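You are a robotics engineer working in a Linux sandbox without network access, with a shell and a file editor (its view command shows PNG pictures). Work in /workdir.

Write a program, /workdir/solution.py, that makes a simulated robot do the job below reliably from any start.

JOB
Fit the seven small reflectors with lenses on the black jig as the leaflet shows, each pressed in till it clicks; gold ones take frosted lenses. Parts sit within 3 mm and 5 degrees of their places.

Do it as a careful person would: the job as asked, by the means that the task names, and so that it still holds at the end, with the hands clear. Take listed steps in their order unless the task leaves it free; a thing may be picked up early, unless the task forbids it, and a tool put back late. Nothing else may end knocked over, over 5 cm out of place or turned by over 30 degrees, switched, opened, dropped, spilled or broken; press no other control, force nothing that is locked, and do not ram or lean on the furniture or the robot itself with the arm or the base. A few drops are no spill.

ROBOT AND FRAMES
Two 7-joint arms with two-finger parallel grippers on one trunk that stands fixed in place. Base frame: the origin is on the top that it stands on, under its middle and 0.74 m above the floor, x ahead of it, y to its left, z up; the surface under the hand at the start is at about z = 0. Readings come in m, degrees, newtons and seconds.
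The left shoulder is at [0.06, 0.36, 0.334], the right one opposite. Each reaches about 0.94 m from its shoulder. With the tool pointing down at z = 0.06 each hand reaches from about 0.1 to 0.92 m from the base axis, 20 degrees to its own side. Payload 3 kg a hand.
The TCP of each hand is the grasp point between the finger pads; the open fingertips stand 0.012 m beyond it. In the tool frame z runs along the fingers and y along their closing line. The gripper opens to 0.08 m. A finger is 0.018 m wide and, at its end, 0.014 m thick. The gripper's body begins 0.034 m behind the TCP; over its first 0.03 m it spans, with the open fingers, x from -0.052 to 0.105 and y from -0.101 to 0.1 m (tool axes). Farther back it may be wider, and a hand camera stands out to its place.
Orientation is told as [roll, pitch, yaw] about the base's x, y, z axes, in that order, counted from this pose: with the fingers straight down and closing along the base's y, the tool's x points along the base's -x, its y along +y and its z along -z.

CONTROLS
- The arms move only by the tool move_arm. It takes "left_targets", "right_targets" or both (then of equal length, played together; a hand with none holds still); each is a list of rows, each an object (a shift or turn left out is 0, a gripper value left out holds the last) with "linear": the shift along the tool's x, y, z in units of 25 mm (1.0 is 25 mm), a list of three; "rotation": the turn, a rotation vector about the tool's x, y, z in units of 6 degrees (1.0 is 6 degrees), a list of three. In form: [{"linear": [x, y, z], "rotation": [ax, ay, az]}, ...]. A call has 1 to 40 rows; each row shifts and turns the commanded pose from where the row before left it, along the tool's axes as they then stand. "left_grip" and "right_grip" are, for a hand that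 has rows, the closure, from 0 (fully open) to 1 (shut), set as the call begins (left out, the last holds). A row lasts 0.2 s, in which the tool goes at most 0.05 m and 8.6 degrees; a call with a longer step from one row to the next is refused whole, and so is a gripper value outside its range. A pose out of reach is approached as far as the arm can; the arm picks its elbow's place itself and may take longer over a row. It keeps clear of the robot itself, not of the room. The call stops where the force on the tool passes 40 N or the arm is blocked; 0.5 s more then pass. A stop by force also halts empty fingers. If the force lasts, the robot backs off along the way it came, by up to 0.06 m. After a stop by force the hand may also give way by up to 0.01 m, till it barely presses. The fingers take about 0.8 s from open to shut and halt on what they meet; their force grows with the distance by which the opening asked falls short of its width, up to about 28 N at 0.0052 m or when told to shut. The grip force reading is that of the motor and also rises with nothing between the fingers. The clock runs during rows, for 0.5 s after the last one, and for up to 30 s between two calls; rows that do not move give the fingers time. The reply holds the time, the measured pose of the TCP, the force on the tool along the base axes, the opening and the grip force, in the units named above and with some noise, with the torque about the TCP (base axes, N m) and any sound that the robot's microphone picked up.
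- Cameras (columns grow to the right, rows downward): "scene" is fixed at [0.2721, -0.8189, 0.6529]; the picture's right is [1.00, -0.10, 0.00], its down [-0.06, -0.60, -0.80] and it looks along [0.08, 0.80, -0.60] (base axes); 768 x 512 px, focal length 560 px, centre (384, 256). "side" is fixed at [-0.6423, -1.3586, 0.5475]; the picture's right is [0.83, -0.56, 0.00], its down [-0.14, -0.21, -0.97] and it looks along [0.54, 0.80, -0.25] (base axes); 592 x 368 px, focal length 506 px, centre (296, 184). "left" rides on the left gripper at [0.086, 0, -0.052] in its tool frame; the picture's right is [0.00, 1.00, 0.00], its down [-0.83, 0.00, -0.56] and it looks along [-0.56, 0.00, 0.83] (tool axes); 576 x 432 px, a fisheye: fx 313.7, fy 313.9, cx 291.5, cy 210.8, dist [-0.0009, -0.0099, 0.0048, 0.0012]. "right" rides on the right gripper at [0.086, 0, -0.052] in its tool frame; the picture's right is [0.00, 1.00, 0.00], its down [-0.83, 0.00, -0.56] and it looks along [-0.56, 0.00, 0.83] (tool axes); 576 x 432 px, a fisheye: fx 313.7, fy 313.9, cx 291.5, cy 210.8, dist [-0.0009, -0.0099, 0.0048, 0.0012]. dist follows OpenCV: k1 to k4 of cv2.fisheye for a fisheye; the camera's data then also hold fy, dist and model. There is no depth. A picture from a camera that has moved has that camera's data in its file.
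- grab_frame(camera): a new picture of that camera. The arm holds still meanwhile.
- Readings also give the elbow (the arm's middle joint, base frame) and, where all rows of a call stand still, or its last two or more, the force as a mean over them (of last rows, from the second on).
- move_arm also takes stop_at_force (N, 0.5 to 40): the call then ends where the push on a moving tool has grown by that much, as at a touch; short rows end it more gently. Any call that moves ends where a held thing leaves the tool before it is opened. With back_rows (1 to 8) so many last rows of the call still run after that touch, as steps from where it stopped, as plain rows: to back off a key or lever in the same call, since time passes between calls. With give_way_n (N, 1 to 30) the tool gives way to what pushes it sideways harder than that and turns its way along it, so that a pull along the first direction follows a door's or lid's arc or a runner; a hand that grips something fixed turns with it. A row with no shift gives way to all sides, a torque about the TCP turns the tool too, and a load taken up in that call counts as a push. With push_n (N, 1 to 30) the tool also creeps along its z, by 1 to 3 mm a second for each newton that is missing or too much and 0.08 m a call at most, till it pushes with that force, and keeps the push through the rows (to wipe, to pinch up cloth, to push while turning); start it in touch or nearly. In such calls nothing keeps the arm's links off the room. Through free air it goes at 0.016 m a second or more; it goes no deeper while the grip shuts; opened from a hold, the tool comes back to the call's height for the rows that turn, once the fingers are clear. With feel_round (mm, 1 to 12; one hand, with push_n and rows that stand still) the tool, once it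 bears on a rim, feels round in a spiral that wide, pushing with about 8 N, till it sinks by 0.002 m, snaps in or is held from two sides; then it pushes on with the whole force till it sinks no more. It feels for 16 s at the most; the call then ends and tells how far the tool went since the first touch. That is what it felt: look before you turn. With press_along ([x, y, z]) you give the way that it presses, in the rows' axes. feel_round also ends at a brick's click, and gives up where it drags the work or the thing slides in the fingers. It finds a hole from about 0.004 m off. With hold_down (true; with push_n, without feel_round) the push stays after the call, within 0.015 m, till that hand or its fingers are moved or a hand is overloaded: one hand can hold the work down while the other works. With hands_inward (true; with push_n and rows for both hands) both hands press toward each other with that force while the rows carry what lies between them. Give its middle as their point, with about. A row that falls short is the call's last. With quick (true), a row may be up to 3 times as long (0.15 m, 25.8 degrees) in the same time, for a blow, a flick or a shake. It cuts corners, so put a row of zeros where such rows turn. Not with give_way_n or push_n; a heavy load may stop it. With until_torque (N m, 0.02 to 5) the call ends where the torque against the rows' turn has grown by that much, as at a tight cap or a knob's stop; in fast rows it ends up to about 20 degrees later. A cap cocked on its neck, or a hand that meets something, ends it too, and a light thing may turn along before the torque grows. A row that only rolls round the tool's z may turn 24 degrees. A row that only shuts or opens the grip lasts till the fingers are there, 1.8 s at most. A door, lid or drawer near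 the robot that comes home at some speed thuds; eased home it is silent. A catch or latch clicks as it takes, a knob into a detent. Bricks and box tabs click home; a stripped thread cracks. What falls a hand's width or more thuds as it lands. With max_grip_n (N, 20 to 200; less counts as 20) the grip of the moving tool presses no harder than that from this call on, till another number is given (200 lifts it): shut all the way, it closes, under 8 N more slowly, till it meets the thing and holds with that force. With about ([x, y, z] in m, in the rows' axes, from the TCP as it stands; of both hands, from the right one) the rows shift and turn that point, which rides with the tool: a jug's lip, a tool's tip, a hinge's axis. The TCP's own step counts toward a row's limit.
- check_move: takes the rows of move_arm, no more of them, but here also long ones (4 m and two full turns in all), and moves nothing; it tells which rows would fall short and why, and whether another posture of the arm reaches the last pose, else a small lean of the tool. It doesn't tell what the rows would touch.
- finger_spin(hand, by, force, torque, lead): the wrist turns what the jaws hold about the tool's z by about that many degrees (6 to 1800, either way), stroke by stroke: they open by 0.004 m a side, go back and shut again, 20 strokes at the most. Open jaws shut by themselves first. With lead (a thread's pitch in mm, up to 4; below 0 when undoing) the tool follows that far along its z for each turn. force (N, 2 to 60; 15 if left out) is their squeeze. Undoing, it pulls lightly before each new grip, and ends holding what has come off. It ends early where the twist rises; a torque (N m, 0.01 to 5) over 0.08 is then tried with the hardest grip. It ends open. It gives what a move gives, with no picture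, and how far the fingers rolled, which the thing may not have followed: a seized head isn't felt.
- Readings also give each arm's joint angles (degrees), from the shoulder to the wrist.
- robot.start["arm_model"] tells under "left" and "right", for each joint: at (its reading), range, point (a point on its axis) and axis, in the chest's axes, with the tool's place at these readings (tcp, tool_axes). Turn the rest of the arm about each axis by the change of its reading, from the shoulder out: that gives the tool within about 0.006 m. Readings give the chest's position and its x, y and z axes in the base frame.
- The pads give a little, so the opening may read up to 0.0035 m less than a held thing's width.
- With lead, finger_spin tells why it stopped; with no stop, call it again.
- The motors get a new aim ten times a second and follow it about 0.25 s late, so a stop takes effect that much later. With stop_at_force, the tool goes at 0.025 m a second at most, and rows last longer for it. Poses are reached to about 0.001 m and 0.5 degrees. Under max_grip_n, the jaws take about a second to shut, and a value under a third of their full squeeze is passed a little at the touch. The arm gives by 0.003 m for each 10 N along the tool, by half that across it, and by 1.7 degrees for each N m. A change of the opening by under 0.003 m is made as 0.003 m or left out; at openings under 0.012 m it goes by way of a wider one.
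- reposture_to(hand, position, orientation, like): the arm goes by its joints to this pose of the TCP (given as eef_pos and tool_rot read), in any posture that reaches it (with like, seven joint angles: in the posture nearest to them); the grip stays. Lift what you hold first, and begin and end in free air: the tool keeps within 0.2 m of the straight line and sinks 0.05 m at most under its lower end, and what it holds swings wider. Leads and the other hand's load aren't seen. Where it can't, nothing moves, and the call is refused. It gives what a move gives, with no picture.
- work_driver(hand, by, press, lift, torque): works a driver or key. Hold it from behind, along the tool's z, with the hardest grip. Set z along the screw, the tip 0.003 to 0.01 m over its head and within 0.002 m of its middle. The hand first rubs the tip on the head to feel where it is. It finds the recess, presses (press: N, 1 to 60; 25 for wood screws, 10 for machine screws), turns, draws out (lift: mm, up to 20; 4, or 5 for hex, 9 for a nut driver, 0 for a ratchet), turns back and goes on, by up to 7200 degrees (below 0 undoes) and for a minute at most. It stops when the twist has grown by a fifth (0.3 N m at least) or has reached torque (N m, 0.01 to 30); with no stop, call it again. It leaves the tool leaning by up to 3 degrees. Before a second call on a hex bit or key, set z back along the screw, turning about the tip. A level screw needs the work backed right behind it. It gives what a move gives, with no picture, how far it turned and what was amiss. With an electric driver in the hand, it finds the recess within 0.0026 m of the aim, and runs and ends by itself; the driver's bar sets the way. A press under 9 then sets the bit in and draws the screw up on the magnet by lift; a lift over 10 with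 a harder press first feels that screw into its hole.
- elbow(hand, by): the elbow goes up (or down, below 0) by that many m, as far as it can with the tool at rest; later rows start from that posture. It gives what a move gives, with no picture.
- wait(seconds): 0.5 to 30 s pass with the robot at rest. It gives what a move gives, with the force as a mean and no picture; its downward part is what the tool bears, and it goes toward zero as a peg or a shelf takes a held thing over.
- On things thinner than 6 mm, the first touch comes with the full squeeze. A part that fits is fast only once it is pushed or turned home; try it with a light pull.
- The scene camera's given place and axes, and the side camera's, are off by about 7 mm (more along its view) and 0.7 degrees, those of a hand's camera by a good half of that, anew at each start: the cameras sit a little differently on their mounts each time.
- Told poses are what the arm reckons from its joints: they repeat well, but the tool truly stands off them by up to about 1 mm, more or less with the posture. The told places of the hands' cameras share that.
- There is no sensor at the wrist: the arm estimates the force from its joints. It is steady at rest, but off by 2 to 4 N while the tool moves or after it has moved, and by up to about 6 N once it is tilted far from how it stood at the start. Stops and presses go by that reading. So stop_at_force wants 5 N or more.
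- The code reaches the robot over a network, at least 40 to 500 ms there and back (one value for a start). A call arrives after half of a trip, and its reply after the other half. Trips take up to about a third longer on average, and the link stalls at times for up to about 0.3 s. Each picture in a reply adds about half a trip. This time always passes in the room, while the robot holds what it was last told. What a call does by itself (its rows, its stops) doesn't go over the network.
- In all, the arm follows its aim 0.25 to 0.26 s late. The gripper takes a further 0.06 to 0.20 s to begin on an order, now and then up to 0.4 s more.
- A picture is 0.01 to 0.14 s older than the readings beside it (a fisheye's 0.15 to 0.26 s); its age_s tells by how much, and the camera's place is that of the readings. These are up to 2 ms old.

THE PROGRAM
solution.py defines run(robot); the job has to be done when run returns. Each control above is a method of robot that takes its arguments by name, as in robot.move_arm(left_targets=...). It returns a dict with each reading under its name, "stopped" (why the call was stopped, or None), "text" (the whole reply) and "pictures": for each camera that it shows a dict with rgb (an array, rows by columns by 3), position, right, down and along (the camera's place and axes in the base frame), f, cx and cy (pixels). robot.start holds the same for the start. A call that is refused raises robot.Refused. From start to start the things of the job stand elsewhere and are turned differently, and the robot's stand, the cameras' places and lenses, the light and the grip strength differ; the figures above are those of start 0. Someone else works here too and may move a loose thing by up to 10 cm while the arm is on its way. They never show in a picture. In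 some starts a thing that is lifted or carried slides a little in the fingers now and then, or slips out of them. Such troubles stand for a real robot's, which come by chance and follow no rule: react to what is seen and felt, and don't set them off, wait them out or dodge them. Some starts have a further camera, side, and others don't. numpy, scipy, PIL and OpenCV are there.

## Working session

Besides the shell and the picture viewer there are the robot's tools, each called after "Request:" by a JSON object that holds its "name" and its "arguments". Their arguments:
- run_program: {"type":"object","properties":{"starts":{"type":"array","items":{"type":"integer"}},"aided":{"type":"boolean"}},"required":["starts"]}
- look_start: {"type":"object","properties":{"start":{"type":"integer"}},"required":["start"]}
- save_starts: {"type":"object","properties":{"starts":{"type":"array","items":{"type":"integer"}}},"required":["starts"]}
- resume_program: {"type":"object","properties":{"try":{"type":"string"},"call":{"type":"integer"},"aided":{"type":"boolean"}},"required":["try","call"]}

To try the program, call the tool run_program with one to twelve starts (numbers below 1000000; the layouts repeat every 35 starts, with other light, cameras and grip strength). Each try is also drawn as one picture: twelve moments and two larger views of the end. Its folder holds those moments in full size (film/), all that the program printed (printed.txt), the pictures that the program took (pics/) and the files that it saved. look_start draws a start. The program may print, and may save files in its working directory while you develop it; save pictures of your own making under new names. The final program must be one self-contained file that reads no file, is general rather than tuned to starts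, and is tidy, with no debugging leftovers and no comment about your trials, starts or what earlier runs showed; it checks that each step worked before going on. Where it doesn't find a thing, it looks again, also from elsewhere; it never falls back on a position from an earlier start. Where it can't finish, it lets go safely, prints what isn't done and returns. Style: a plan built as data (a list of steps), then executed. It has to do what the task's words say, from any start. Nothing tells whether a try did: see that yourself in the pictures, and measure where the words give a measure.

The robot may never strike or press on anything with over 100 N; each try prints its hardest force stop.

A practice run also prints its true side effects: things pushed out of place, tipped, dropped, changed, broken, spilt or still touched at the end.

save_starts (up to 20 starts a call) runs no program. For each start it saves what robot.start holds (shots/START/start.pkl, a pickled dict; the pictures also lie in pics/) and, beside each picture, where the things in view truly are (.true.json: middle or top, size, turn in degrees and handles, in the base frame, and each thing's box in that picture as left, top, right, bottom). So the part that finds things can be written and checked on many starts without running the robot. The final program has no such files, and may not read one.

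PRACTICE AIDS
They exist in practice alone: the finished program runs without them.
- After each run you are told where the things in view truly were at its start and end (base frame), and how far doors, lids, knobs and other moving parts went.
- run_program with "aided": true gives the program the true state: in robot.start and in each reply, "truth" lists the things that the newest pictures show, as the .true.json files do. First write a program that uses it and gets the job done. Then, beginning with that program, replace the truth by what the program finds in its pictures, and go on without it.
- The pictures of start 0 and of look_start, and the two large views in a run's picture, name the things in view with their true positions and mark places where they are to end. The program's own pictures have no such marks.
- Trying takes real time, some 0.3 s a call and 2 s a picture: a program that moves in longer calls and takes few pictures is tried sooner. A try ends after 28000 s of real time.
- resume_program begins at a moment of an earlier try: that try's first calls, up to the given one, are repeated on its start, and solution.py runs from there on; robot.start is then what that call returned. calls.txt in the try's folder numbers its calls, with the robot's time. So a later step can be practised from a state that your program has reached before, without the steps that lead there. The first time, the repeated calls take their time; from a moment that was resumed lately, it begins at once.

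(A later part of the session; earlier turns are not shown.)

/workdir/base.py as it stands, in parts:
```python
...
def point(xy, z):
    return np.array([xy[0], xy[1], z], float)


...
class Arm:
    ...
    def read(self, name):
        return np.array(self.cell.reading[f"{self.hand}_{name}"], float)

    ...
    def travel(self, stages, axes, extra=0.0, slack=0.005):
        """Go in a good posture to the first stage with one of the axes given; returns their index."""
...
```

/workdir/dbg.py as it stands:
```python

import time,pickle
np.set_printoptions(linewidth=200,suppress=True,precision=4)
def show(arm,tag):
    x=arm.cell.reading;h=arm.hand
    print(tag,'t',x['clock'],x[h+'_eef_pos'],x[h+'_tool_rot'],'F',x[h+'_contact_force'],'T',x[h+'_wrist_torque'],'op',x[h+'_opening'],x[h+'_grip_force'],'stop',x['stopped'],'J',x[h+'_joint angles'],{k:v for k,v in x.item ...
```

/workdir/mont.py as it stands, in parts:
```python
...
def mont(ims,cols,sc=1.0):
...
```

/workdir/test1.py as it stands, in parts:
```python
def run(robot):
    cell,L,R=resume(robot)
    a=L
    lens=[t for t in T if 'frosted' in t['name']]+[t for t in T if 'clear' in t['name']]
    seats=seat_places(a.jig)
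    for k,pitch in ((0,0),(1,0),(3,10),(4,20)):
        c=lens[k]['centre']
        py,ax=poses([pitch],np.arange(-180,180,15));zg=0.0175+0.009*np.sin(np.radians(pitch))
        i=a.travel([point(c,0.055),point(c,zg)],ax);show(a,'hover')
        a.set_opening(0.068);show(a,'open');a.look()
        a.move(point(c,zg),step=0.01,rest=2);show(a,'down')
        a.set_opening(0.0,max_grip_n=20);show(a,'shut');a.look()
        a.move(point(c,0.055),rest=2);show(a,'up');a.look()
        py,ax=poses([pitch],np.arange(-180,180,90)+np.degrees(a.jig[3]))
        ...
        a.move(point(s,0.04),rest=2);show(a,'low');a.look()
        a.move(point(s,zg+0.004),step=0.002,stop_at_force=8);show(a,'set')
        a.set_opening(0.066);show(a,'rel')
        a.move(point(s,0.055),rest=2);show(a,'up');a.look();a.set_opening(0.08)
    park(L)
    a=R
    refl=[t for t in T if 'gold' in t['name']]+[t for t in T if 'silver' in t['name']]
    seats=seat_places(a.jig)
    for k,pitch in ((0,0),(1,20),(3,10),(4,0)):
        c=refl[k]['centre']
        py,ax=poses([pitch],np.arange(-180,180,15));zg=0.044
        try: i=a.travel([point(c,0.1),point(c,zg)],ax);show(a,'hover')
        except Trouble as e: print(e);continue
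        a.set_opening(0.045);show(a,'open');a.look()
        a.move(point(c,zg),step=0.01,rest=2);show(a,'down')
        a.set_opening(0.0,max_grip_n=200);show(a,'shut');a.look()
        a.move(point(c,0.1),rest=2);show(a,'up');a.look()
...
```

Request:
{"name": "resume_program", "arguments": {"try": "runs/008_start0", "call": 41, "aided": true}}

```text
start 0: the program crashed; ended at 115 s after 32 calls; force stops 0; side effects: none; picture: runs/017_start0/film.png
truly, at the start (base frame, m): small clear lens middle [0.241, 0.35, 0.008], turned -86.0 degrees; small clear lens middle [0.285, 0.284, 0.008], turned -86.0 degrees; small frosted lens middle [0.323, 0.355, 0.008], turned -86.0 degrees; small frosted lens middle [0.368, 0.289, 0.008], turned -86.0 degrees; small frosted lens middle [0.331, 0.219, 0.008], turned -86.0 degrees; small clear lens middle [0.204, 0.28, 0.008], turned -86.0 degrees; small clear lens middle [0.249, 0.212, 0.008], turned -86.0 degrees; small silver reflector middle [0.389, -0.269, 0.021], turned -99.0 degrees; small silver reflector middle [0.258, -0.318, 0.021], turned -99.0 degrees; small gold reflector middle [0.309, -0.257, 0.021], turned -99.0 degrees; small gold reflector middle [0.339, -0.331, 0.021], turned -99.0 degrees; small gold reflector middle [0.286, -0.389, 0.021], turned -99.0 degrees; small silver reflector middle [0.42, -0.342, 0.021], turned -99.0 degrees; small silver reflector middle [0.368, -0.402, 0.021], turned -99.0 degrees; lens fitting leaflet middle [0.612, -0.092, 0.133], turned -88.0 degrees; dark green tray middle [0.286, 0.284, 0.006], turned -86.0 degrees
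truly, at the end (base frame, m): small clear lens middle [0.241, 0.35, 0.008], turned -86.0 degrees; small clear lens middle [0.285, 0.284, 0.008], turned -86.0 degrees; small frosted lens middle [0.354, 0.06, 0.016], turned -162.0 degrees; small frosted lens middle [0.355, -0.021, 0.016], turned -133.0 degrees; small frosted lens middle [0.331, 0.219, 0.008], turned -86.0 degrees; small clear lens middle [0.204, 0.28, 0.008], turned -86.0 degrees; small clear lens middle [0.249, 0.212, 0.008], turned -86.0 degrees; small silver reflector middle [0.389, -0.269, 0.021], turned -99.0 degrees; small silver reflector middle [0.258, -0.318, 0.021], turned -99.0 degrees; small gold reflector middle [0.309, -0.257, 0.021], turned -99.0 degrees; small gold reflector middle [0.339, -0.331, 0.021], turned -99.0 degrees; small gold reflector middle [0.286, -0.389, 0.021], turned -99.0 degrees; small silver reflector middle [0.42, -0.342, 0.021], turned -99.0 degrees; small silver reflector middle [0.368, -0.402, 0.021], turned -99.0 degrees; lens fitting leaflet middle [0.612, -0.092, 0.133], turned -88.0 degrees; dark green tray middle [0.286, 0.284, 0.006], turned -86.0 degrees
1, 1.0] T [0.06, -0.16, 0.03] op 0.0798 0.0 stop None J [86.0, 17.5, -56.3, 163.3, 66.2, 15.9, 10.7] {}
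open t 99.7 [0.3682, 0.2893, 0.0549] [-0.2, 0.0, 45.0] F [-0.1, 0.2, 0.7] T [0.01, -0.1, 0.05] op 0.0678 0.1 stop None J [86.1, 17.5, -56.3, 163.3, 66.1, 15.9, 10.9] {}
down t 101.7 [0.3682, 0.2892, 0.0177] [-0.2, 0.0, 45.0] F [-0.7, 1.0, 0.5] T [0.01, -0.1, 0.17] op 0.0678 0.0 stop None J [74.8, 27.0, -42.3, 157.6, 85.1, 17.9, -4.1] {}
shut t 103.7 [0.3681, 0.2892, 0.0177] [-0.2, 0.0, 45.0] F [-0.8, 1.0, 0.7] T [0.0, -0.12, 0.19] op 0.054 16.6 stop None J [74.8, 27.0, -42.3, 157.6, 85.1, 17.9, -4.1] {}
up t 105.3 [0.3679, 0.2895, 0.0551] [-0.2, 0.0, 45.0] F [0.1, -0.2, -0.1] T [0.14, -0.01, 0.1] op 0.054 16.4 stop None J [84.2, 16.3, -54.8, 163.7, 64.2, 14.8, 12.1] {}
over t 107.5 [0.3541, -0.0206, 0.0552] [0.0, 0.2, -0.2] F [0.1, 0.3, -1.0] T [0.11, 0.1, 0.08] op 0.0538 16.1 stop None J [87.1, 25.3, -30.0, 138.2, 33.4, 23.1, 28.1] {}
low t 108.7 [0.3537, -0.0198, 0.04] [0.0, 0.2, -0.1] F [-0.1, 0.8, -0.5] T [-0.04, 0.03, 0.08] op 0.0538 16.6 stop None J [85.1, 27.5, -27.4, 137.5, 35.8, 21.6, 26.4] {}
set t 111.8 [0.3547, -0.0203, 0.0261] [0.0, 0.2, -0.1] F [0.5, 0.5, 1.0] T [0.01, -0.01, 0.06] op 0.0538 15.6 stop stopped in row 10 (left hand): the force on the tool changed by as much as was asked; the commanded pose now lies on the row's line, as far along as the tool got J [83.0, 29.7, -25.0, 136.5, 37.7, 20.2, 24.8] {'stopped in row 10 (left hand)': "the force on the tool changed by as much as was asked; the commanded pose now lies on the row's line, as far along as the tool got"}
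rel t 112.9 [0.3536, -0.0203, 0.0261] [0.0, 0.2, -0.1] F [-0.1, -0.2, -0.3] T [0.08, -0.06, 0.09] op 0.0658 0.1 stop None J [83.0, 29.7, -24.9, 136.6, 37.8, 20.2, 24.8] {}
up t 114.1 [0.3534, -0.0196, 0.0545] [0.0, 0.2, -0.1] F [0.3, -0.3, -0.7] T [0.19, -0.14, -0.04] op 0.0658 0.1 stop None J [86.5, 25.2, -29.3, 138.5, 33.0, 22.7, 28.4] {}
Traceback (most recent call last):
  File "solution.py", line 504, in run
    i=a.travel([point(c,0.055),point(c,zg)],ax);show(a,'hover')
  File "solution.py", line 423, in travel
    raise Trouble(f"the {self.hand} arm cannot reach {np.round(stages[0], 3)}")
<run_path>.Trouble: the left arm cannot reach [0.241 0.35  0.055]
```

```bash
cd /workdir && python3 - <<'E'
s=open('test1.py').read()
s=s.replace("for k,pitch in ((0,0),(1,0),(3,10),(4,20)):","for k,pitch in ((0,0),(1,0),(3,20),(4,30),(2,10)):")
s=s.replace("for k,pitch in ((0,0),(1,20),(3,10),(4,0)):","for k,pitch in ((1,0),(0,20),(3,10),(4,35),(2,20)):")
s=s.replace("        i=a.travel([point(c,0.055),point(c,zg)],ax);show(a,'hover')\n","        try: i=a.travel([point(c,0.055),point(c,zg)],ax);show(a,'hover')\n        except Trouble as e: print(e);continue\n")
open('test1.py','w').write(s)
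E
cat base.py dbg.py common.py res0.py test1.py > solution.py
```

```text
(no output)
```

Request:
{"name": "resume_program", "arguments": {"try": "runs/008_start0", "call": 41, "aided": true}}

```text
start 0: the program ran to its end; ended at 308 s after 186 calls; force stops 0; side effects: none; picture: runs/018_start0/film.png
truly, at the start (base frame, m): small clear lens middle [0.241, 0.35, 0.008], turned -86.0 degrees; small clear lens middle [0.285, 0.284, 0.008], turned -86.0 degrees; small frosted lens middle [0.323, 0.355, 0.008], turned -86.0 degrees; small frosted lens middle [0.368, 0.289, 0.008], turned -86.0 degrees; small frosted lens middle [0.331, 0.219, 0.008], turned -86.0 degrees; small clear lens middle [0.204, 0.28, 0.008], turned -86.0 degrees; small clear lens middle [0.249, 0.212, 0.008], turned -86.0 degrees; small silver reflector middle [0.389, -0.269, 0.021], turned -99.0 degrees; small silver reflector middle [0.258, -0.318, 0.021], turned -99.0 degrees; small gold reflector middle [0.309, -0.257, 0.021], turned -99.0 degrees; small gold reflector middle [0.339, -0.331, 0.021], turned -99.0 degrees; small gold reflector middle [0.286, -0.389, 0.021], turned -99.0 degrees; small silver reflector middle [0.42, -0.342, 0.021], turned -99.0 degrees; small silver reflector middle [0.368, -0.402, 0.021], turned -99.0 degrees; lens fitting leaflet middle [0.612, -0.092, 0.133], turned -88.0 degrees; dark green tray middle [0.286, 0.284, 0.006], turned -86.0 degrees
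truly, at the end (base frame, m): small clear lens middle [0.241, 0.35, 0.008], turned -86.0 degrees; small clear lens middle [0.426, -0.06, 0.016], turned -72.0 degrees; small frosted lens middle [0.355, 0.061, 0.016], turned -162.0 degrees; small frosted lens middle [0.354, -0.02, 0.016], turned -131.0 degrees; small frosted lens middle [0.355, -0.099, 0.016], turned -87.0 degrees; small clear lens middle [0.204, 0.28, 0.008], turned -86.0 degrees; small clear lens middle [0.249, 0.212, 0.008], turned -86.0 degrees; small silver reflector middle [0.425, 0.021, 0.029], turned -9.0 degrees; small silver reflector middle [0.426, -0.06, 0.031], turned -130.0 degrees; small gold reflector middle [0.355, 0.061, 0.031], turned 36.0 degrees; small gold reflector middle [0.339, -0.331, 0.021], turned -99.0 degrees; small gold reflector middle [0.355, -0.099, 0.031], turned -10.0 degrees; small silver reflector middle [0.42, -0.342, 0.021], turned -99.0 degrees; small silver reflector middle [0.368, -0.402, 0.021], turned -99.0 degrees; maroon tray middle [0.338, -0.33, 0.006], turned -99.0 degrees; lens fitting leaflet middle [0.612, -0.092, 0.133], turned -88.0 degrees
p 0.0196 27.2 stop stopped in row 8 (right hand): the force on the tool changed by as much as was asked; the commanded pose now lies on the row's line, as far along as the tool got J [94.3, 22.8, -44.3, 146.7, 5.7, 32.5, -44.9] {'stopped in row 8 (right hand)': "the force on the tool changed by as much as was asked; the commanded pose now lies on the row's line, as far along as the tool got"}
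push t 291.9 [0.3552, -0.1003, 0.0552] [0.0, 20.0, 89.9] F [-0.7, 0.5, 4.8] T [-0.11, 0.1, 0.01] op 0.0196 27.8 stop None J [94.3, 22.7, -44.3, 146.8, 5.6, 32.4, -44.9] {}
push t 293.1 [0.3554, -0.0998, 0.0551] [0.0, 20.0, 89.9] F [-0.6, -0.2, 7.9] T [-0.13, 0.09, 0.03] op 0.0196 27.6 stop None J [94.2, 22.8, -44.3, 146.7, 5.7, 32.5, -44.9] {}
push t 294.3 [0.3555, -0.0996, 0.0549] [0.0, 20.0, 89.9] F [-1.4, 0.2, 11.1] T [-0.12, 0.11, 0.03] op 0.0196 27.5 stop None J [94.2, 22.8, -44.2, 146.7, 5.7, 32.4, -45.0] {}
push t 295.6 [0.3553, -0.0993, 0.0548] [-0.1, 20.0, 89.8] F [0.1, -0.4, 14.2] T [-0.15, 0.05, -0.03] op 0.0196 28.2 stop None J [94.2, 22.8, -44.2, 146.7, 5.7, 32.4, -44.9] {}
push t 296.8 [0.3555, -0.0991, 0.0548] [0.1, 20.0, 89.9] F [-1.5, -1.6, 18.1] T [-0.18, 0.1, -0.03] op 0.0196 28.4 stop None J [94.1, 22.8, -44.1, 146.6, 5.7, 32.5, -45.0] {}
push t 298.0 [0.3557, -0.0988, 0.0545] [0.0, 20.0, 89.9] F [-1.0, -1.2, 17.9] T [-0.17, 0.1, -0.04] op 0.0196 28.0 stop None J [94.1, 22.8, -44.1, 146.6, 5.7, 32.5, -45.0] {}
push t 299.2 [0.3551, -0.0991, 0.0537] [0.0, 20.0, 89.9] F [-2.0, -4.2, 21.8] T [-0.06, 0.17, -0.01] op 0.0196 28.3 stop None J [93.9, 23.0, -43.9, 146.6, 5.9, 32.3, -45.0] {'heard': 'snap'}
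push t 300.4 [0.3551, -0.0991, 0.0537] [0.0, 20.0, 89.9] F [-2.0, -4.2, 22.9] T [-0.06, 0.17, -0.01] op 0.0196 27.9 stop None J [93.9, 23.0, -43.9, 146.6, 5.9, 32.3, -45.0] {}
push t 301.7 [0.3551, -0.099, 0.0537] [0.1, 20.0, 89.9] F [-2.4, -5.0, 26.2] T [-0.07, 0.21, -0.01] op 0.0196 28.2 stop None J [93.9, 23.0, -43.8, 146.6, 5.9, 32.4, -45.1] {}
push t 302.9 [0.355, -0.0989, 0.0536] [0.1, 20.0, 89.9] F [-2.9, -5.8, 29.6] T [-0.07, 0.22, 0.0] op 0.0196 27.8 stop None J [93.8, 23.0, -43.7, 146.6, 5.9, 32.4, -45.1] {}
rel t 304.8 [0.3549, -0.0989, 0.0535] [0.0, 20.1, 89.9] F [2.1, -0.1, 1.4] T [-0.06, 0.15, -0.05] op 0.0448 0.0 stop None J [93.9, 23.0, -43.8, 146.6, 5.7, 32.4, -44.9] {}
up t 306.2 [0.355, -0.1012, 0.0997] [0.0, 20.1, 89.9] F [0.9, 0.3, 1.1] T [-0.07, 0.09, -0.08] op 0.0448 0.1 stop None J [100.1, 13.3, -52.5, 147.9, -4.7, 38.9, -38.9] {}
```

```bash
cd /workdir && sed -e 's/ J \[.*\] {/ {/' -e 's/stopped in row.*got/STOP/' runs/018_start0/printed.txt | cut -c1-170 | sed -n 19,200p
```

```text
rel t 111.5 [0.3535, -0.0202, 0.0255] [-0.1, -0.2, 0.0] F [0.7, 0.0, 0.7] T [0.09, 0.05, 0.02] op 0.066 0.0 stop None {}
up t 112.7 [0.3532, -0.0202, 0.055] [-0.1, -0.2, 0.0] F [-0.6, 0.5, 0.8] T [0.06, -0.12, -0.03] op 0.066 0.1 stop None {}
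the left arm cannot reach [0.241 0.35  0.055]
hover t 116.3 [0.2849, 0.2849, 0.0554] [0.0, 29.7, -15.1] F [-0.6, 0.3, -0.7] T [0.09, -0.02, 0.13] op 0.08 0.0 stop None {}
open t 117.5 [0.2848, 0.284, 0.0554] [-0.1, 30.0, -15.2] F [0.1, 0.9, 0.0] T [0.04, 0.1, 0.07] op 0.0676 0.0 stop None {}
down t 119.5 [0.2852, 0.2837, 0.0221] [-0.1, 30.0, -15.2] F [-0.2, 1.0, -0.7] T [0.03, 0.11, 0.16] op 0.0676 0.0 stop None {}
shut t 121.0 [0.2852, 0.2837, 0.0221] [-0.1, 30.0, -15.2] F [-0.1, 1.1, -0.6] T [0.03, 0.13, 0.17] op 0.0536 17.7 stop None {}
up t 122.6 [0.2851, 0.2841, 0.0554] [-0.1, 30.0, -15.2] F [-0.1, 0.3, -0.4] T [0.07, 0.04, 0.02] op 0.0536 17.7 stop None {}
over t 126.6 [0.4242, -0.0607, 0.0556] [-0.1, 30.0, -0.1] F [0.3, 1.0, -0.7] T [0.07, 0.14, 0.19] op 0.0536 17.2 stop None {}
low t 127.8 [0.4237, -0.0604, 0.0398] [0.0, 30.0, -0.1] F [-1.1, 1.0, 0.7] T [-0.05, -0.03, 0.19] op 0.0536 17.2 stop None {}
set t 130.4 [0.4241, -0.0609, 0.0298] [0.0, 30.0, -0.1] F [-1.3, 0.7, 0.9] T [-0.04, -0.06, 0.14] op 0.0534 16.7 stop STOP"}
rel t 131.4 [0.4239, -0.0605, 0.0297] [0.0, 30.0, -0.1] F [-1.1, 0.3, 0.4] T [-0.05, -0.04, 0.14] op 0.0664 0.1 stop None {}
up t 132.7 [0.4237, -0.0596, 0.0551] [0.0, 30.0, -0.1] F [-0.4, -0.2, -0.2] T [0.12, 0.04, 0.0] op 0.0664 0.1 stop None {}
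hover t 136.7 [0.3311, 0.219, 0.0554] [0.0, 10.1, 0.1] F [-0.4, 0.5, 0.3] T [0.01, -0.11, 0.13] op 0.08 0.0 stop None {}
open t 137.9 [0.3312, 0.2187, 0.0553] [0.1, 10.1, 0.0] F [-0.4, 0.6, 0.4] T [-0.03, -0.08, 0.16] op 0.0684 0.0 stop None {}
down t 139.9 [0.3313, 0.2191, 0.0191] [0.1, 10.1, 0.1] F [-1.0, 0.5, 0.4] T [-0.01, -0.06, 0.08] op 0.0684 0.0 stop None {}
shut t 141.9 [0.3312, 0.2191, 0.0191] [0.1, 10.1, 0.1] F [-0.9, 0.5, 0.3] T [-0.03, -0.06, 0.06] op 0.0536 16.8 stop None {}
up t 143.4 [0.3313, 0.2192, 0.0557] [0.1, 10.1, 0.0] F [0.2, 0.0, 0.3] T [-0.04, 0.11, 0.04] op 0.0536 17.0 stop None {}
over t 146.0 [0.3539, -0.0999, 0.055] [-0.2, 10.0, -0.3] F [-1.2, 0.3, 0.0] T [-0.03, -0.01, 0.01] op 0.0536 16.3 stop None {}
low t 147.2 [0.3539, -0.1004, 0.0401] [-0.2, 10.0, -0.2] F [-0.6, 0.2, 0.3] T [0.02, 0.05, 0.02] op 0.0536 16.5 stop None {}
set t 150.1 [0.3543, -0.1006, 0.027] [0.0, 10.0, -0.1] F [0.5, 0.7, 0.4] T [0.01, 0.08, 0.05] op 0.0536 16.5 stop STOP"}
rel t 151.1 [0.354, -0.0999, 0.027] [0.0, 10.0, -0.1] F [0.3, 0.4, 0.4] T [0.08, 0.03, 0.02] op 0.0656 0.0 stop None {}
up t 152.3 [0.3535, -0.0993, 0.0549] [0.0, 10.0, -0.1] F [-0.4, -0.7, -0.5] T [0.21, 0.09, 0.07] op 0.0656 0.0 stop None {}
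park t 159.0 [0.4201, 0.3199, 0.5196] [0.2, 15.1, 0.1] F [0.5, 0.0, 0.2] T [0.05, 0.05, -0.02] op 0.0796 0.1 stop None {}
the right arm finds no way to [ 0.339 -0.331  0.1  ]
hover t 162.7 [0.3087, -0.2569, 0.0997] [0.2, 20.0, 15.2] F [1.7, 0.0, 0.2] T [0.09, 0.1, 0.09] op 0.08 0.2 stop None {}
open t 163.9 [0.3087, -0.2568, 0.0997] [0.2, 20.0, 15.2] F [1.6, 0.0, 0.3] T [0.08, 0.1, 0.09] op 0.045 0.1 stop None {}
down t 166.3 [0.3089, -0.2566, 0.0437] [0.2, 20.0, 15.3] F [-0.3, 0.5, -0.3] T [-0.05, -0.1, 0.21] op 0.045 0.0 stop None {}
shut t 167.7 [0.3089, -0.2566, 0.0437] [0.2, 20.0, 15.3] F [-0.3, 0.5, -0.1] T [-0.04, -0.1, 0.21] op 0.0196 28.3 stop None {}
up t 169.3 [0.3092, -0.2574, 0.1001] [-0.2, 20.0, 15.0] F [0.0, -0.6, -1.6] T [0.08, 0.0, -0.12] op 0.0196 28.0 stop None {}
over t 175.5 [0.355, 0.0597, 0.0992] [-0.2, 19.9, 149.8] F [2.9, -0.2, -0.1] T [-0.11, 0.35, 0.01] op 0.0196 28.0 stop None {}
low t 176.9 [0.355, 0.0595, 0.0664] [-0.2, 19.9, 149.8] F [1.7, 0.0, -1.4] T [-0.18, 0.07, -0.07] op 0.0196 27.7 stop None {}
set t 179.2 [0.355, 0.0597, 0.0552] [-0.2, 19.8, 149.8] F [1.5, 0.8, 2.4] T [-0.11, 0.24, 0.0] op 0.0196 28.1 stop STOP"}
push t 180.4 [0.3549, 0.0598, 0.0551] [-0.1, 19.9, 149.8] F [1.4, 0.6, 4.5] T [-0.15, 0.25, 0.0] op 0.0196 27.8 stop None {}
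push t 181.7 [0.355, 0.0602, 0.055] [-0.1, 19.9, 149.8] F [1.5, 0.2, 7.3] T [-0.21, 0.28, 0.0] op 0.0196 28.2 stop None {}
push t 182.9 [0.355, 0.0601, 0.0549] [-0.2, 19.8, 149.8] F [1.5, 0.8, 9.5] T [-0.21, 0.29, 0.0] op 0.0196 28.0 stop None {}
push t 184.1 [0.3551, 0.0602, 0.0549] [-0.2, 19.8, 149.8] F [1.4, 0.3, 12.0] T [-0.23, 0.29, 0.0] op 0.0196 28.3 stop None {}
push t 185.3 [0.3552, 0.0602, 0.0549] [-0.2, 19.9, 149.8] F [1.1, -0.6, 14.6] T [-0.25, 0.29, 0.01] op 0.0196 27.5 stop None {}
push t 186.5 [0.3552, 0.0604, 0.0549] [-0.2, 19.9, 149.8] F [1.2, -0.3, 14.5] T [-0.25, 0.29, 0.0] op 0.0196 27.9 stop None {}
push t 187.7 [0.3553, 0.0605, 0.0548] [-0.2, 19.9, 149.8] F [0.6, -1.6, 17.2] T [-0.26, 0.3, 0.01] op 0.0196 27.8 stop None {}
push t 189.0 [0.3551, 0.0605, 0.0537] [-0.2, 19.8, 149.7] F [-0.3, -2.9, 17.7] T [-0.13, 0.25, -0.03] op 0.0196 27.6 stop None {'heard': 'snap'}
push t 190.2 [0.355, 0.0606, 0.0537] [-0.2, 19.8, 149.7] F [-0.4, -3.4, 19.8] T [-0.14, 0.26, -0.03] op 0.0196 28.0 stop None {}
push t 191.5 [0.3549, 0.0607, 0.0537] [-0.2, 19.8, 149.7] F [-0.8, -4.3, 22.5] T [-0.17, 0.28, -0.04] op 0.0196 27.9 stop None {}
rel t 193.8 [0.3548, 0.0606, 0.0537] [-0.1, 19.8, 149.8] F [2.1, 0.2, 1.5] T [-0.05, 0.28, -0.03] op 0.0446 0.1 stop None {}
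up t 195.2 [0.355, 0.0595, 0.1007] [0.1, 19.9, 150.0] F [0.7, -1.7, 0.1] T [0.03, 0.17, -0.08] op 0.0446 0.1 stop None {}
hover t 199.8 [0.3885, -0.2687, 0.1] [-0.1, 10.1, 59.9] F [0.0, 0.7, 0.4] T [-0.04, 0.02, 0.05] op 0.0796 0.1 stop None {}
open t 201.0 [0.3887, -0.2688, 0.1001] [-0.1, 10.1, 60.0] F [0.2, 0.3, 0.7] T [-0.04, 0.06, 0.03] op 0.0446 0.1 stop None {}
down t 203.4 [0.3888, -0.2692, 0.0437] [-0.2, 10.1, 60.0] F [-1.2, -0.9, 0.0] T [0.06, -0.11, 0.14] op 0.0446 0.1 stop None {}
shut t 204.6 [0.3887, -0.2692, 0.0437] [-0.2, 10.1, 60.0] F [-1.1, -0.9, 0.1] T [0.06, -0.12, 0.15] op 0.0198 27.9 stop None {}
up t 206.5 [0.389, -0.2693, 0.0997] [0.2, 10.1, 60.1] F [-1.7, 0.5, -0.6] T [-0.05, -0.11, 0.0] op 0.0198 28.0 stop None {}
over t 213.2 [0.4244, 0.0202, 0.0997] [0.1, 10.1, 150.1] F [-0.9, -0.5, -0.5] T [0.02, -0.1, 0.01] op 0.0198 28.1 stop None {}
low t 214.6 [0.4248, 0.0198, 0.0662] [0.2, 10.1, 150.0] F [0.5, -1.0, -0.2] T [0.05, 0.16, 0.01] op 0.0198 27.8 stop None {}
set t 217.5 [0.4258, 0.0197, 0.0518] [0.1, 10.1, 150.0] F [0.6, -0.3, 1.5] T [0.0, 0.16, 0.06] op 0.0198 28.2 stop STOP"}
push t 218.7 [0.4251, 0.0201, 0.0517] [0.0, 10.1, 150.0] F [1.6, -0.5, 3.8] T [0.03, 0.06, 0.09] op 0.0198 27.9 stop None {}
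push t 219.9 [0.4252, 0.0202, 0.0517] [0.0, 10.1, 150.0] F [0.1, -1.5, 6.5] T [-0.01, 0.03, 0.11] op 0.0198 27.7 stop None {}
push t 221.2 [0.4253, 0.0205, 0.0517] [0.0, 10.1, 150.0] F [-0.5, -2.3, 9.2] T [0.06, 0.07, 0.12] op 0.0198 28.3 stop None {}
push t 222.4 [0.4254, 0.0206, 0.0517] [-0.1, 10.1, 150.0] F [-0.8, -1.1, 11.7] T [-0.17, 0.17, 0.05] op 0.0198 28.7 stop None {}
push t 223.6 [0.4254, 0.0206, 0.0516] [-0.1, 10.2, 150.0] F [-0.7, -1.2, 12.4] T [0.06, 0.02, 0.06] op 0.0198 28.0 stop None {}
push t 224.8 [0.4254, 0.0206, 0.0516] [-0.1, 10.2, 150.0] F [-1.8, -2.5, 16.2] T [-0.1, 0.21, 0.1] op 0.0198 28.1 stop None {}
push t 226.0 [0.4254, 0.0206, 0.0516] [-0.1, 10.2, 150.0] F [-2.4, -3.3, 18.7] T [-0.1, 0.22, 0.09] op 0.0198 28.4 stop None {}
push t 227.3 [0.4254, 0.0204, 0.0515] [-0.1, 10.2, 150.0] F [-3.1, -4.2, 20.7] T [-0.03, 0.07, 0.05] op 0.0198 28.3 stop None {}
push t 228.5 [0.4254, 0.0204, 0.0515] [-0.1, 10.2, 150.0] F [-3.8, -4.9, 23.3] T [-0.05, 0.08, 0.06] op 0.0198 27.7 stop None {}
push t 229.8 [0.4255, 0.0204, 0.0515] [-0.1, 10.2, 150.0] F [-4.3, -5.7, 25.8] T [-0.07, 0.11, 0.04] op 0.0198 27.8 stop None {}
rel t 231.7 [0.4254, 0.0203, 0.0513] [0.0, 10.2, 150.0] F [0.1, 0.1, 1.5] T [-0.12, 0.09, 0.11] op 0.045 0.1 stop None {}
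up t 233.1 [0.424, 0.0191, 0.1] [0.0, 10.2, 150.0] F [0.7, -0.6, -1.3] T [0.08, 0.09, 0.04] op 0.045 0.1 stop None {}
hover t 240.5 [0.2578, -0.3174, 0.1001] [-0.1, 35.1, 0.0] F [0.7, -0.1, -1.5] T [0.23, 0.03, 0.13] op 0.08 0.1 stop None {}
open t 241.7 [0.2577, -0.3178, 0.1001] [0.0, 35.1, -0.1] F [1.1, -1.3, -1.2] T [0.29, 0.02, 0.07] op 0.045 0.0 stop None {}
down t 244.4 [0.2583, -0.3179, 0.044] [0.0, 35.1, -0.1] F [-0.2, 0.6, 0.2] T [0.12, -0.03, 0.16] op 0.045 0.0 stop None {}
shut t 245.6 [0.2586, -0.3178, 0.0445] [0.0, 35.1, 0.0] F [-0.7, 2.2, 2.6] T [-0.03, 0.03, 0.19] op 0.02 28.6 stop None {}
up t 247.3 [0.2581, -0.3177, 0.0998] [0.0, 35.1, -0.1] F [-0.1, 2.1, -2.3] T [-0.01, 0.03, 0.18] op 0.0198 27.9 stop None {}
over t 251.6 [0.425, -0.06, 0.0997] [0.1, 35.0, -29.8] F [-1.0, 1.3, -1.2] T [0.08, 0.0, 0.24] op 0.0198 27.9 stop None {}
low t 253.0 [0.4251, -0.0601, 0.0664] [0.1, 35.0, -29.8] F [-0.2, 0.9, -0.1] T [0.14, -0.03, 0.31] op 0.0198 28.2 stop None {}
set t 255.3 [0.425, -0.0606, 0.0558] [0.1, 35.0, -29.8] F [0.3, 1.9, 0.8] T [-0.02, -0.04, 0.4] op 0.0198 27.6 stop STOP"}
push t 256.5 [0.4252, -0.0605, 0.0557] [0.1, 35.0, -29.8] F [0.0, 2.1, 3.1] T [-0.02, -0.01, 0.4] op 0.0198 28.4 stop None {}
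push t 257.7 [0.4257, -0.0603, 0.0555] [0.1, 35.1, -29.8] F [-0.8, 1.7, 6.1] T [-0.02, 0.02, 0.44] op 0.0198 27.9 stop None {}
push t 258.9 [0.4257, -0.0602, 0.0554] [0.1, 35.0, -29.9] F [-0.2, 1.3, 8.6] T [-0.04, 0.0, 0.43] op 0.0198 27.7 stop None {}
push t 260.2 [0.4258, -0.0601, 0.0554] [0.1, 35.0, -29.8] F [-0.9, 0.8, 11.5] T [-0.04, 0.02, 0.42] op 0.0198 28.0 stop None {}
push t 261.4 [0.426, -0.0599, 0.0553] [0.1, 35.1, -29.8] F [-1.5, 0.4, 14.4] T [-0.05, 0.05, 0.44] op 0.0198 28.5 stop None {}
push t 262.6 [0.4261, -0.0601, 0.0544] [0.1, 35.1, -29.8] F [-1.5, 1.0, 14.7] T [0.03, 0.08, 0.4] op 0.0198 28.3 stop None {'heard': 'snap'}
push t 263.8 [0.4262, -0.0601, 0.0544] [0.0, 35.1, -29.9] F [-3.0, -1.4, 17.5] T [0.03, 0.1, 0.33] op 0.0198 28.2 stop None {}
push t 265.1 [0.4262, -0.0601, 0.0544] [0.0, 35.2, -29.9] F [-4.3, -2.2, 20.9] T [0.01, 0.1, 0.32] op 0.0198 27.6 stop None {}
push t 266.3 [0.4263, -0.0601, 0.0544] [0.0, 35.2, -29.8] F [-5.3, -2.7, 23.9] T [0.0, 0.11, 0.33] op 0.0198 27.4 stop None {}
push t 267.5 [0.4263, -0.0602, 0.0544] [0.0, 35.2, -29.8] F [-6.3, -3.3, 27.0] T [-0.01, 0.12, 0.32] op 0.0198 28.2 stop None {}
rel t 269.2 [0.4262, -0.0603, 0.0543] [0.0, 35.0, -29.8] F [0.5, 1.4, 1.0] T [0.01, -0.02, 0.25] op 0.0448 0.1 stop None {}
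up t 270.8 [0.4254, -0.0602, 0.0996] [0.1, 35.0, -29.8] F [-0.4, 0.6, -1.5] T [0.24, 0.02, 0.15] op 0.0448 0.0 stop None {}
hover t 276.8 [0.2856, -0.3891, 0.0996] [0.1, 19.9, 0.2] F [0.5, 0.4, 0.0] T [0.12, 0.13, 0.05] op 0.08 0.1 stop None {}
open t 278.0 [0.2859, -0.3891, 0.0996] [0.1, 20.0, 0.1] F [0.4, 0.7, 0.1] T [0.08, 0.15, 0.06] op 0.0448 0.1 stop None {}
down t 280.4 [0.286, -0.3895, 0.0436] [0.0, 20.2, 0.1] F [0.2, 0.5, 0.2] T [0.1, -0.03, 0.23] op 0.0448 0.0 stop None {}
shut t 281.7 [0.286, -0.3895, 0.0436] [0.0, 20.2, 0.1] F [0.1, 0.5, 0.3] T [0.1, -0.04, 0.24] op 0.0196 28.1 stop None {}
up t 283.6 [0.286, -0.3888, 0.1] [0.1, 20.2, 0.1] F [0.5, -0.2, -0.1] T [0.08, 0.11, -0.02] op 0.0196 27.6 stop None {}
over t 286.9 [0.3556, -0.1003, 0.0997] [-0.1, 20.2, 90.0] F [-0.4, -0.9, -0.3] T [-0.07, -0.04, -0.07] op 0.0196 27.6 stop None {}
low t 288.3 [0.3548, -0.1003, 0.0658] [0.0, 20.0, 89.9] F [0.4, 0.9, 1.7] T [-0.09, 0.08, -0.04] op 0.0196 27.9 stop None {}
set t 290.6 [0.355, -0.0994, 0.0549] [0.0, 20.0, 89.9] F [-0.2, 0.6, 3.0] T [-0.1, 0.08, -0.07] op 0.0196 27.2 stop STOP"}
push t 291.9 [0.3552, -0.1003, 0.0552] [0.0, 20.0, 89.9] F [-0.7, 0.5, 4.8] T [-0.11, 0.1, 0.01] op 0.0196 27.8 stop None {}
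push t 293.1 [0.3554, -0.0998, 0.0551] [0.0, 20.0, 89.9] F [-0.6, -0.2, 7.9] T [-0.13, 0.09, 0.03] op 0.0196 27.6 stop None {}
push t 294.3 [0.3555, -0.0996, 0.0549] [0.0, 20.0, 89.9] F [-1.4, 0.2, 11.1] T [-0.12, 0.11, 0.03] op 0.0196 27.5 stop None {}
push t 295.6 [0.3553, -0.0993, 0.0548] [-0.1, 20.0, 89.8] F [0.1, -0.4, 14.2] T [-0.15, 0.05, -0.03] op 0.0196 28.2 stop None {}
push t 296.8 [0.3555, -0.0991, 0.0548] [0.1, 20.0, 89.9] F [-1.5, -1.6, 18.1] T [-0.18, 0.1, -0.03] op 0.0196 28.4 stop None {}
push t 298.0 [0.3557, -0.0988, 0.0545] [0.0, 20.0, 89.9] F [-1.0, -1.2, 17.9] T [-0.17, 0.1, -0.04] op 0.0196 28.0 stop None {}
push t 299.2 [0.3551, -0.0991, 0.0537] [0.0, 20.0, 89.9] F [-2.0, -4.2, 21.8] T [-0.06, 0.17, -0.01] op 0.0196 28.3 stop None {'heard': 'snap'}
push t 300.4 [0.3551, -0.0991, 0.0537] [0.0, 20.0, 89.9] F [-2.0, -4.2, 22.9] T [-0.06, 0.17, -0.01] op 0.0196 27.9 stop None {}
push t 301.7 [0.3551, -0.099, 0.0537] [0.1, 20.0, 89.9] F [-2.4, -5.0, 26.2] T [-0.07, 0.21, -0.01] op 0.0196 28.2 stop None {}
push t 302.9 [0.355, -0.0989, 0.0536] [0.1, 20.0, 89.9] F [-2.9, -5.8, 29.6] T [-0.07, 0.22, 0.0] op 0.0196 27.8 stop None {}
rel t 304.8 [0.3549, -0.0989, 0.0535] [0.0, 20.1, 89.9] F [2.1, -0.1, 1.4] T [-0.06, 0.15, -0.05] op 0.0448 0.0 stop None {}
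up t 306.2 [0.355, -0.1012, 0.0997] [0.0, 20.1, 89.9] F [0.9, 0.3, 1.1] T [-0.07, 0.09, -0.08] op 0.0448 0.1 stop None {}
```

View /workdir/runs/018_start0/film.png

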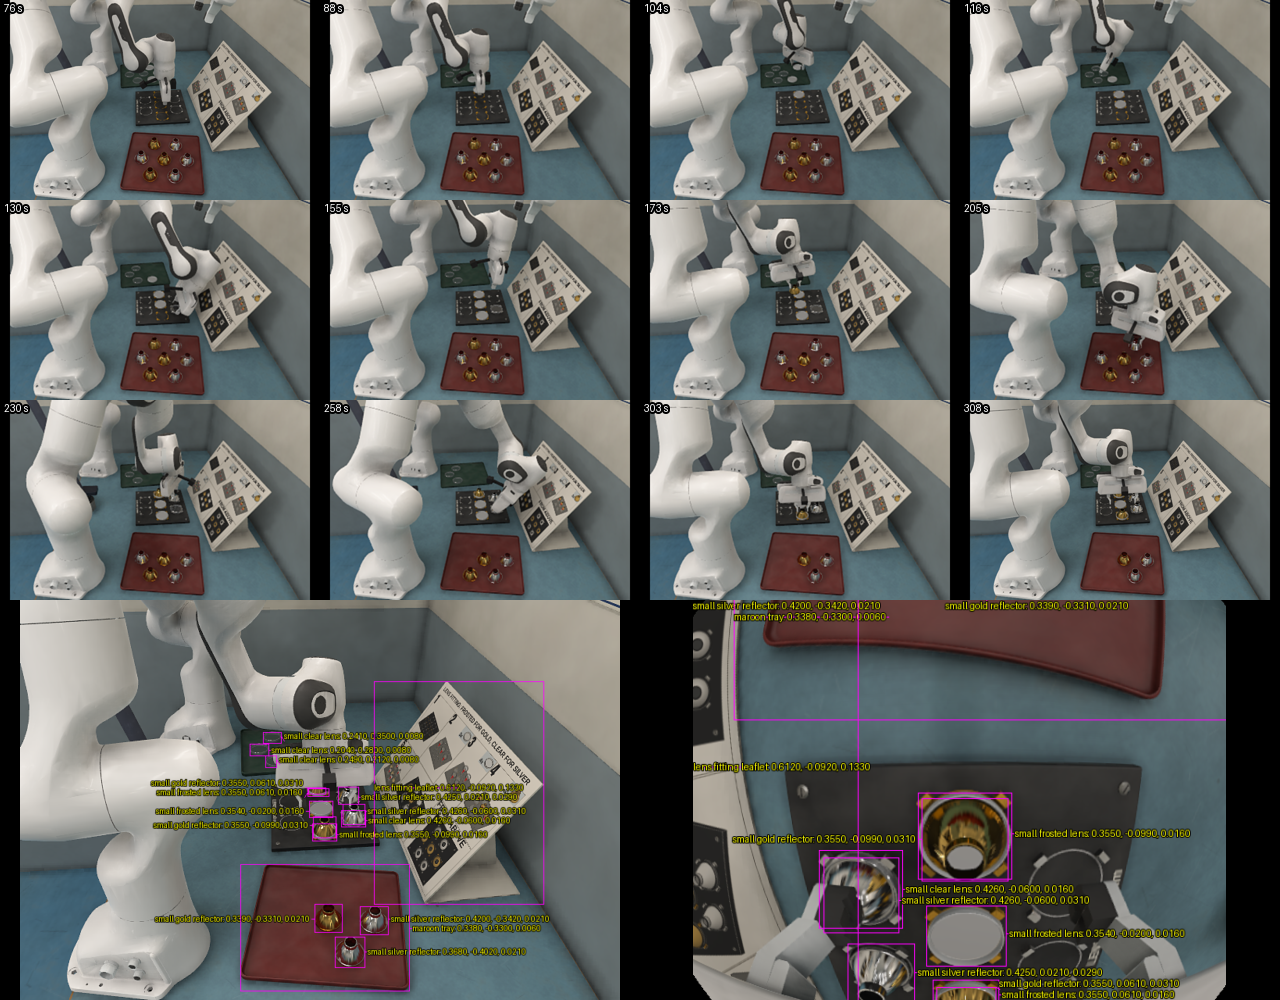

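```bash
cd /workdir && cat mont.py; ls runs/018_start0/pics | grep png | tr '\n' ' '
```

```text
import cv2,numpy as np,sys
def mont(ims,cols,sc=1.0):
    ims=[cv2.resize(i,None,fx=sc,fy=sc,interpolation=cv2.INTER_AREA if sc<1 else cv2.INTER_CUBIC) for i in ims]
    h=max(i.shape[0] for i in ims);w=max(i.shape[1] for i in ims)
    rows=(len(ims)+cols-1)//cols
    o=np.zeros((rows*h,cols*w,3),np.uint8)
    for k,i in enumerate(ims):
        if i.ndim==2:i=cv2.cvtColor(i,cv2.COLOR_GRAY2BGR)
        o[k//cols*h:k//cols*h+i.shape[0],k%cols*w:k%cols*w+i.shape[1]]=i
    return o
058_left.png 062_left.png 064_left.png 068_left.png 073_left.png 078_left.png 081_left.png 084_left.png 087_left.png 092_left.png 097_left.png 100_left.png 103_left.png 107_left.png 112_left.png 117_left.png 120_left.png 122_left.png 126_left.png 130_left.png 138_right.png 141_right.png 143_right.png 150_right.png 163_right.png 167_right.png 171_right.png 175_right.png 177_right.png 183_right.png 197_right.png 200_right.png 206_right.png 210_right.png 212_right.png 216_right.png 229_right.png 232_right.png 238_right.png 241_right.png 243_right.png 247_right.png 260_right.png 263_right.png 265_scene.png 
```

```bash
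cd /workdir && python3 - <<'E'
from mont import *
import glob
f=sorted(glob.glob('runs/018_start0/pics/*right.png'))
cv2.imwrite('v/a.png',mont([cv2.imread(x) for x in f[:6]+f[12:18]],3,0.85))
f=sorted(glob.glob('runs/018_start0/pics/*left.png'))
cv2.imwrite('v/b.png',mont([cv2.imread(x) for x in f[:6]+f[10:16]],3,0.85))
E
```

```text
(no output)
```

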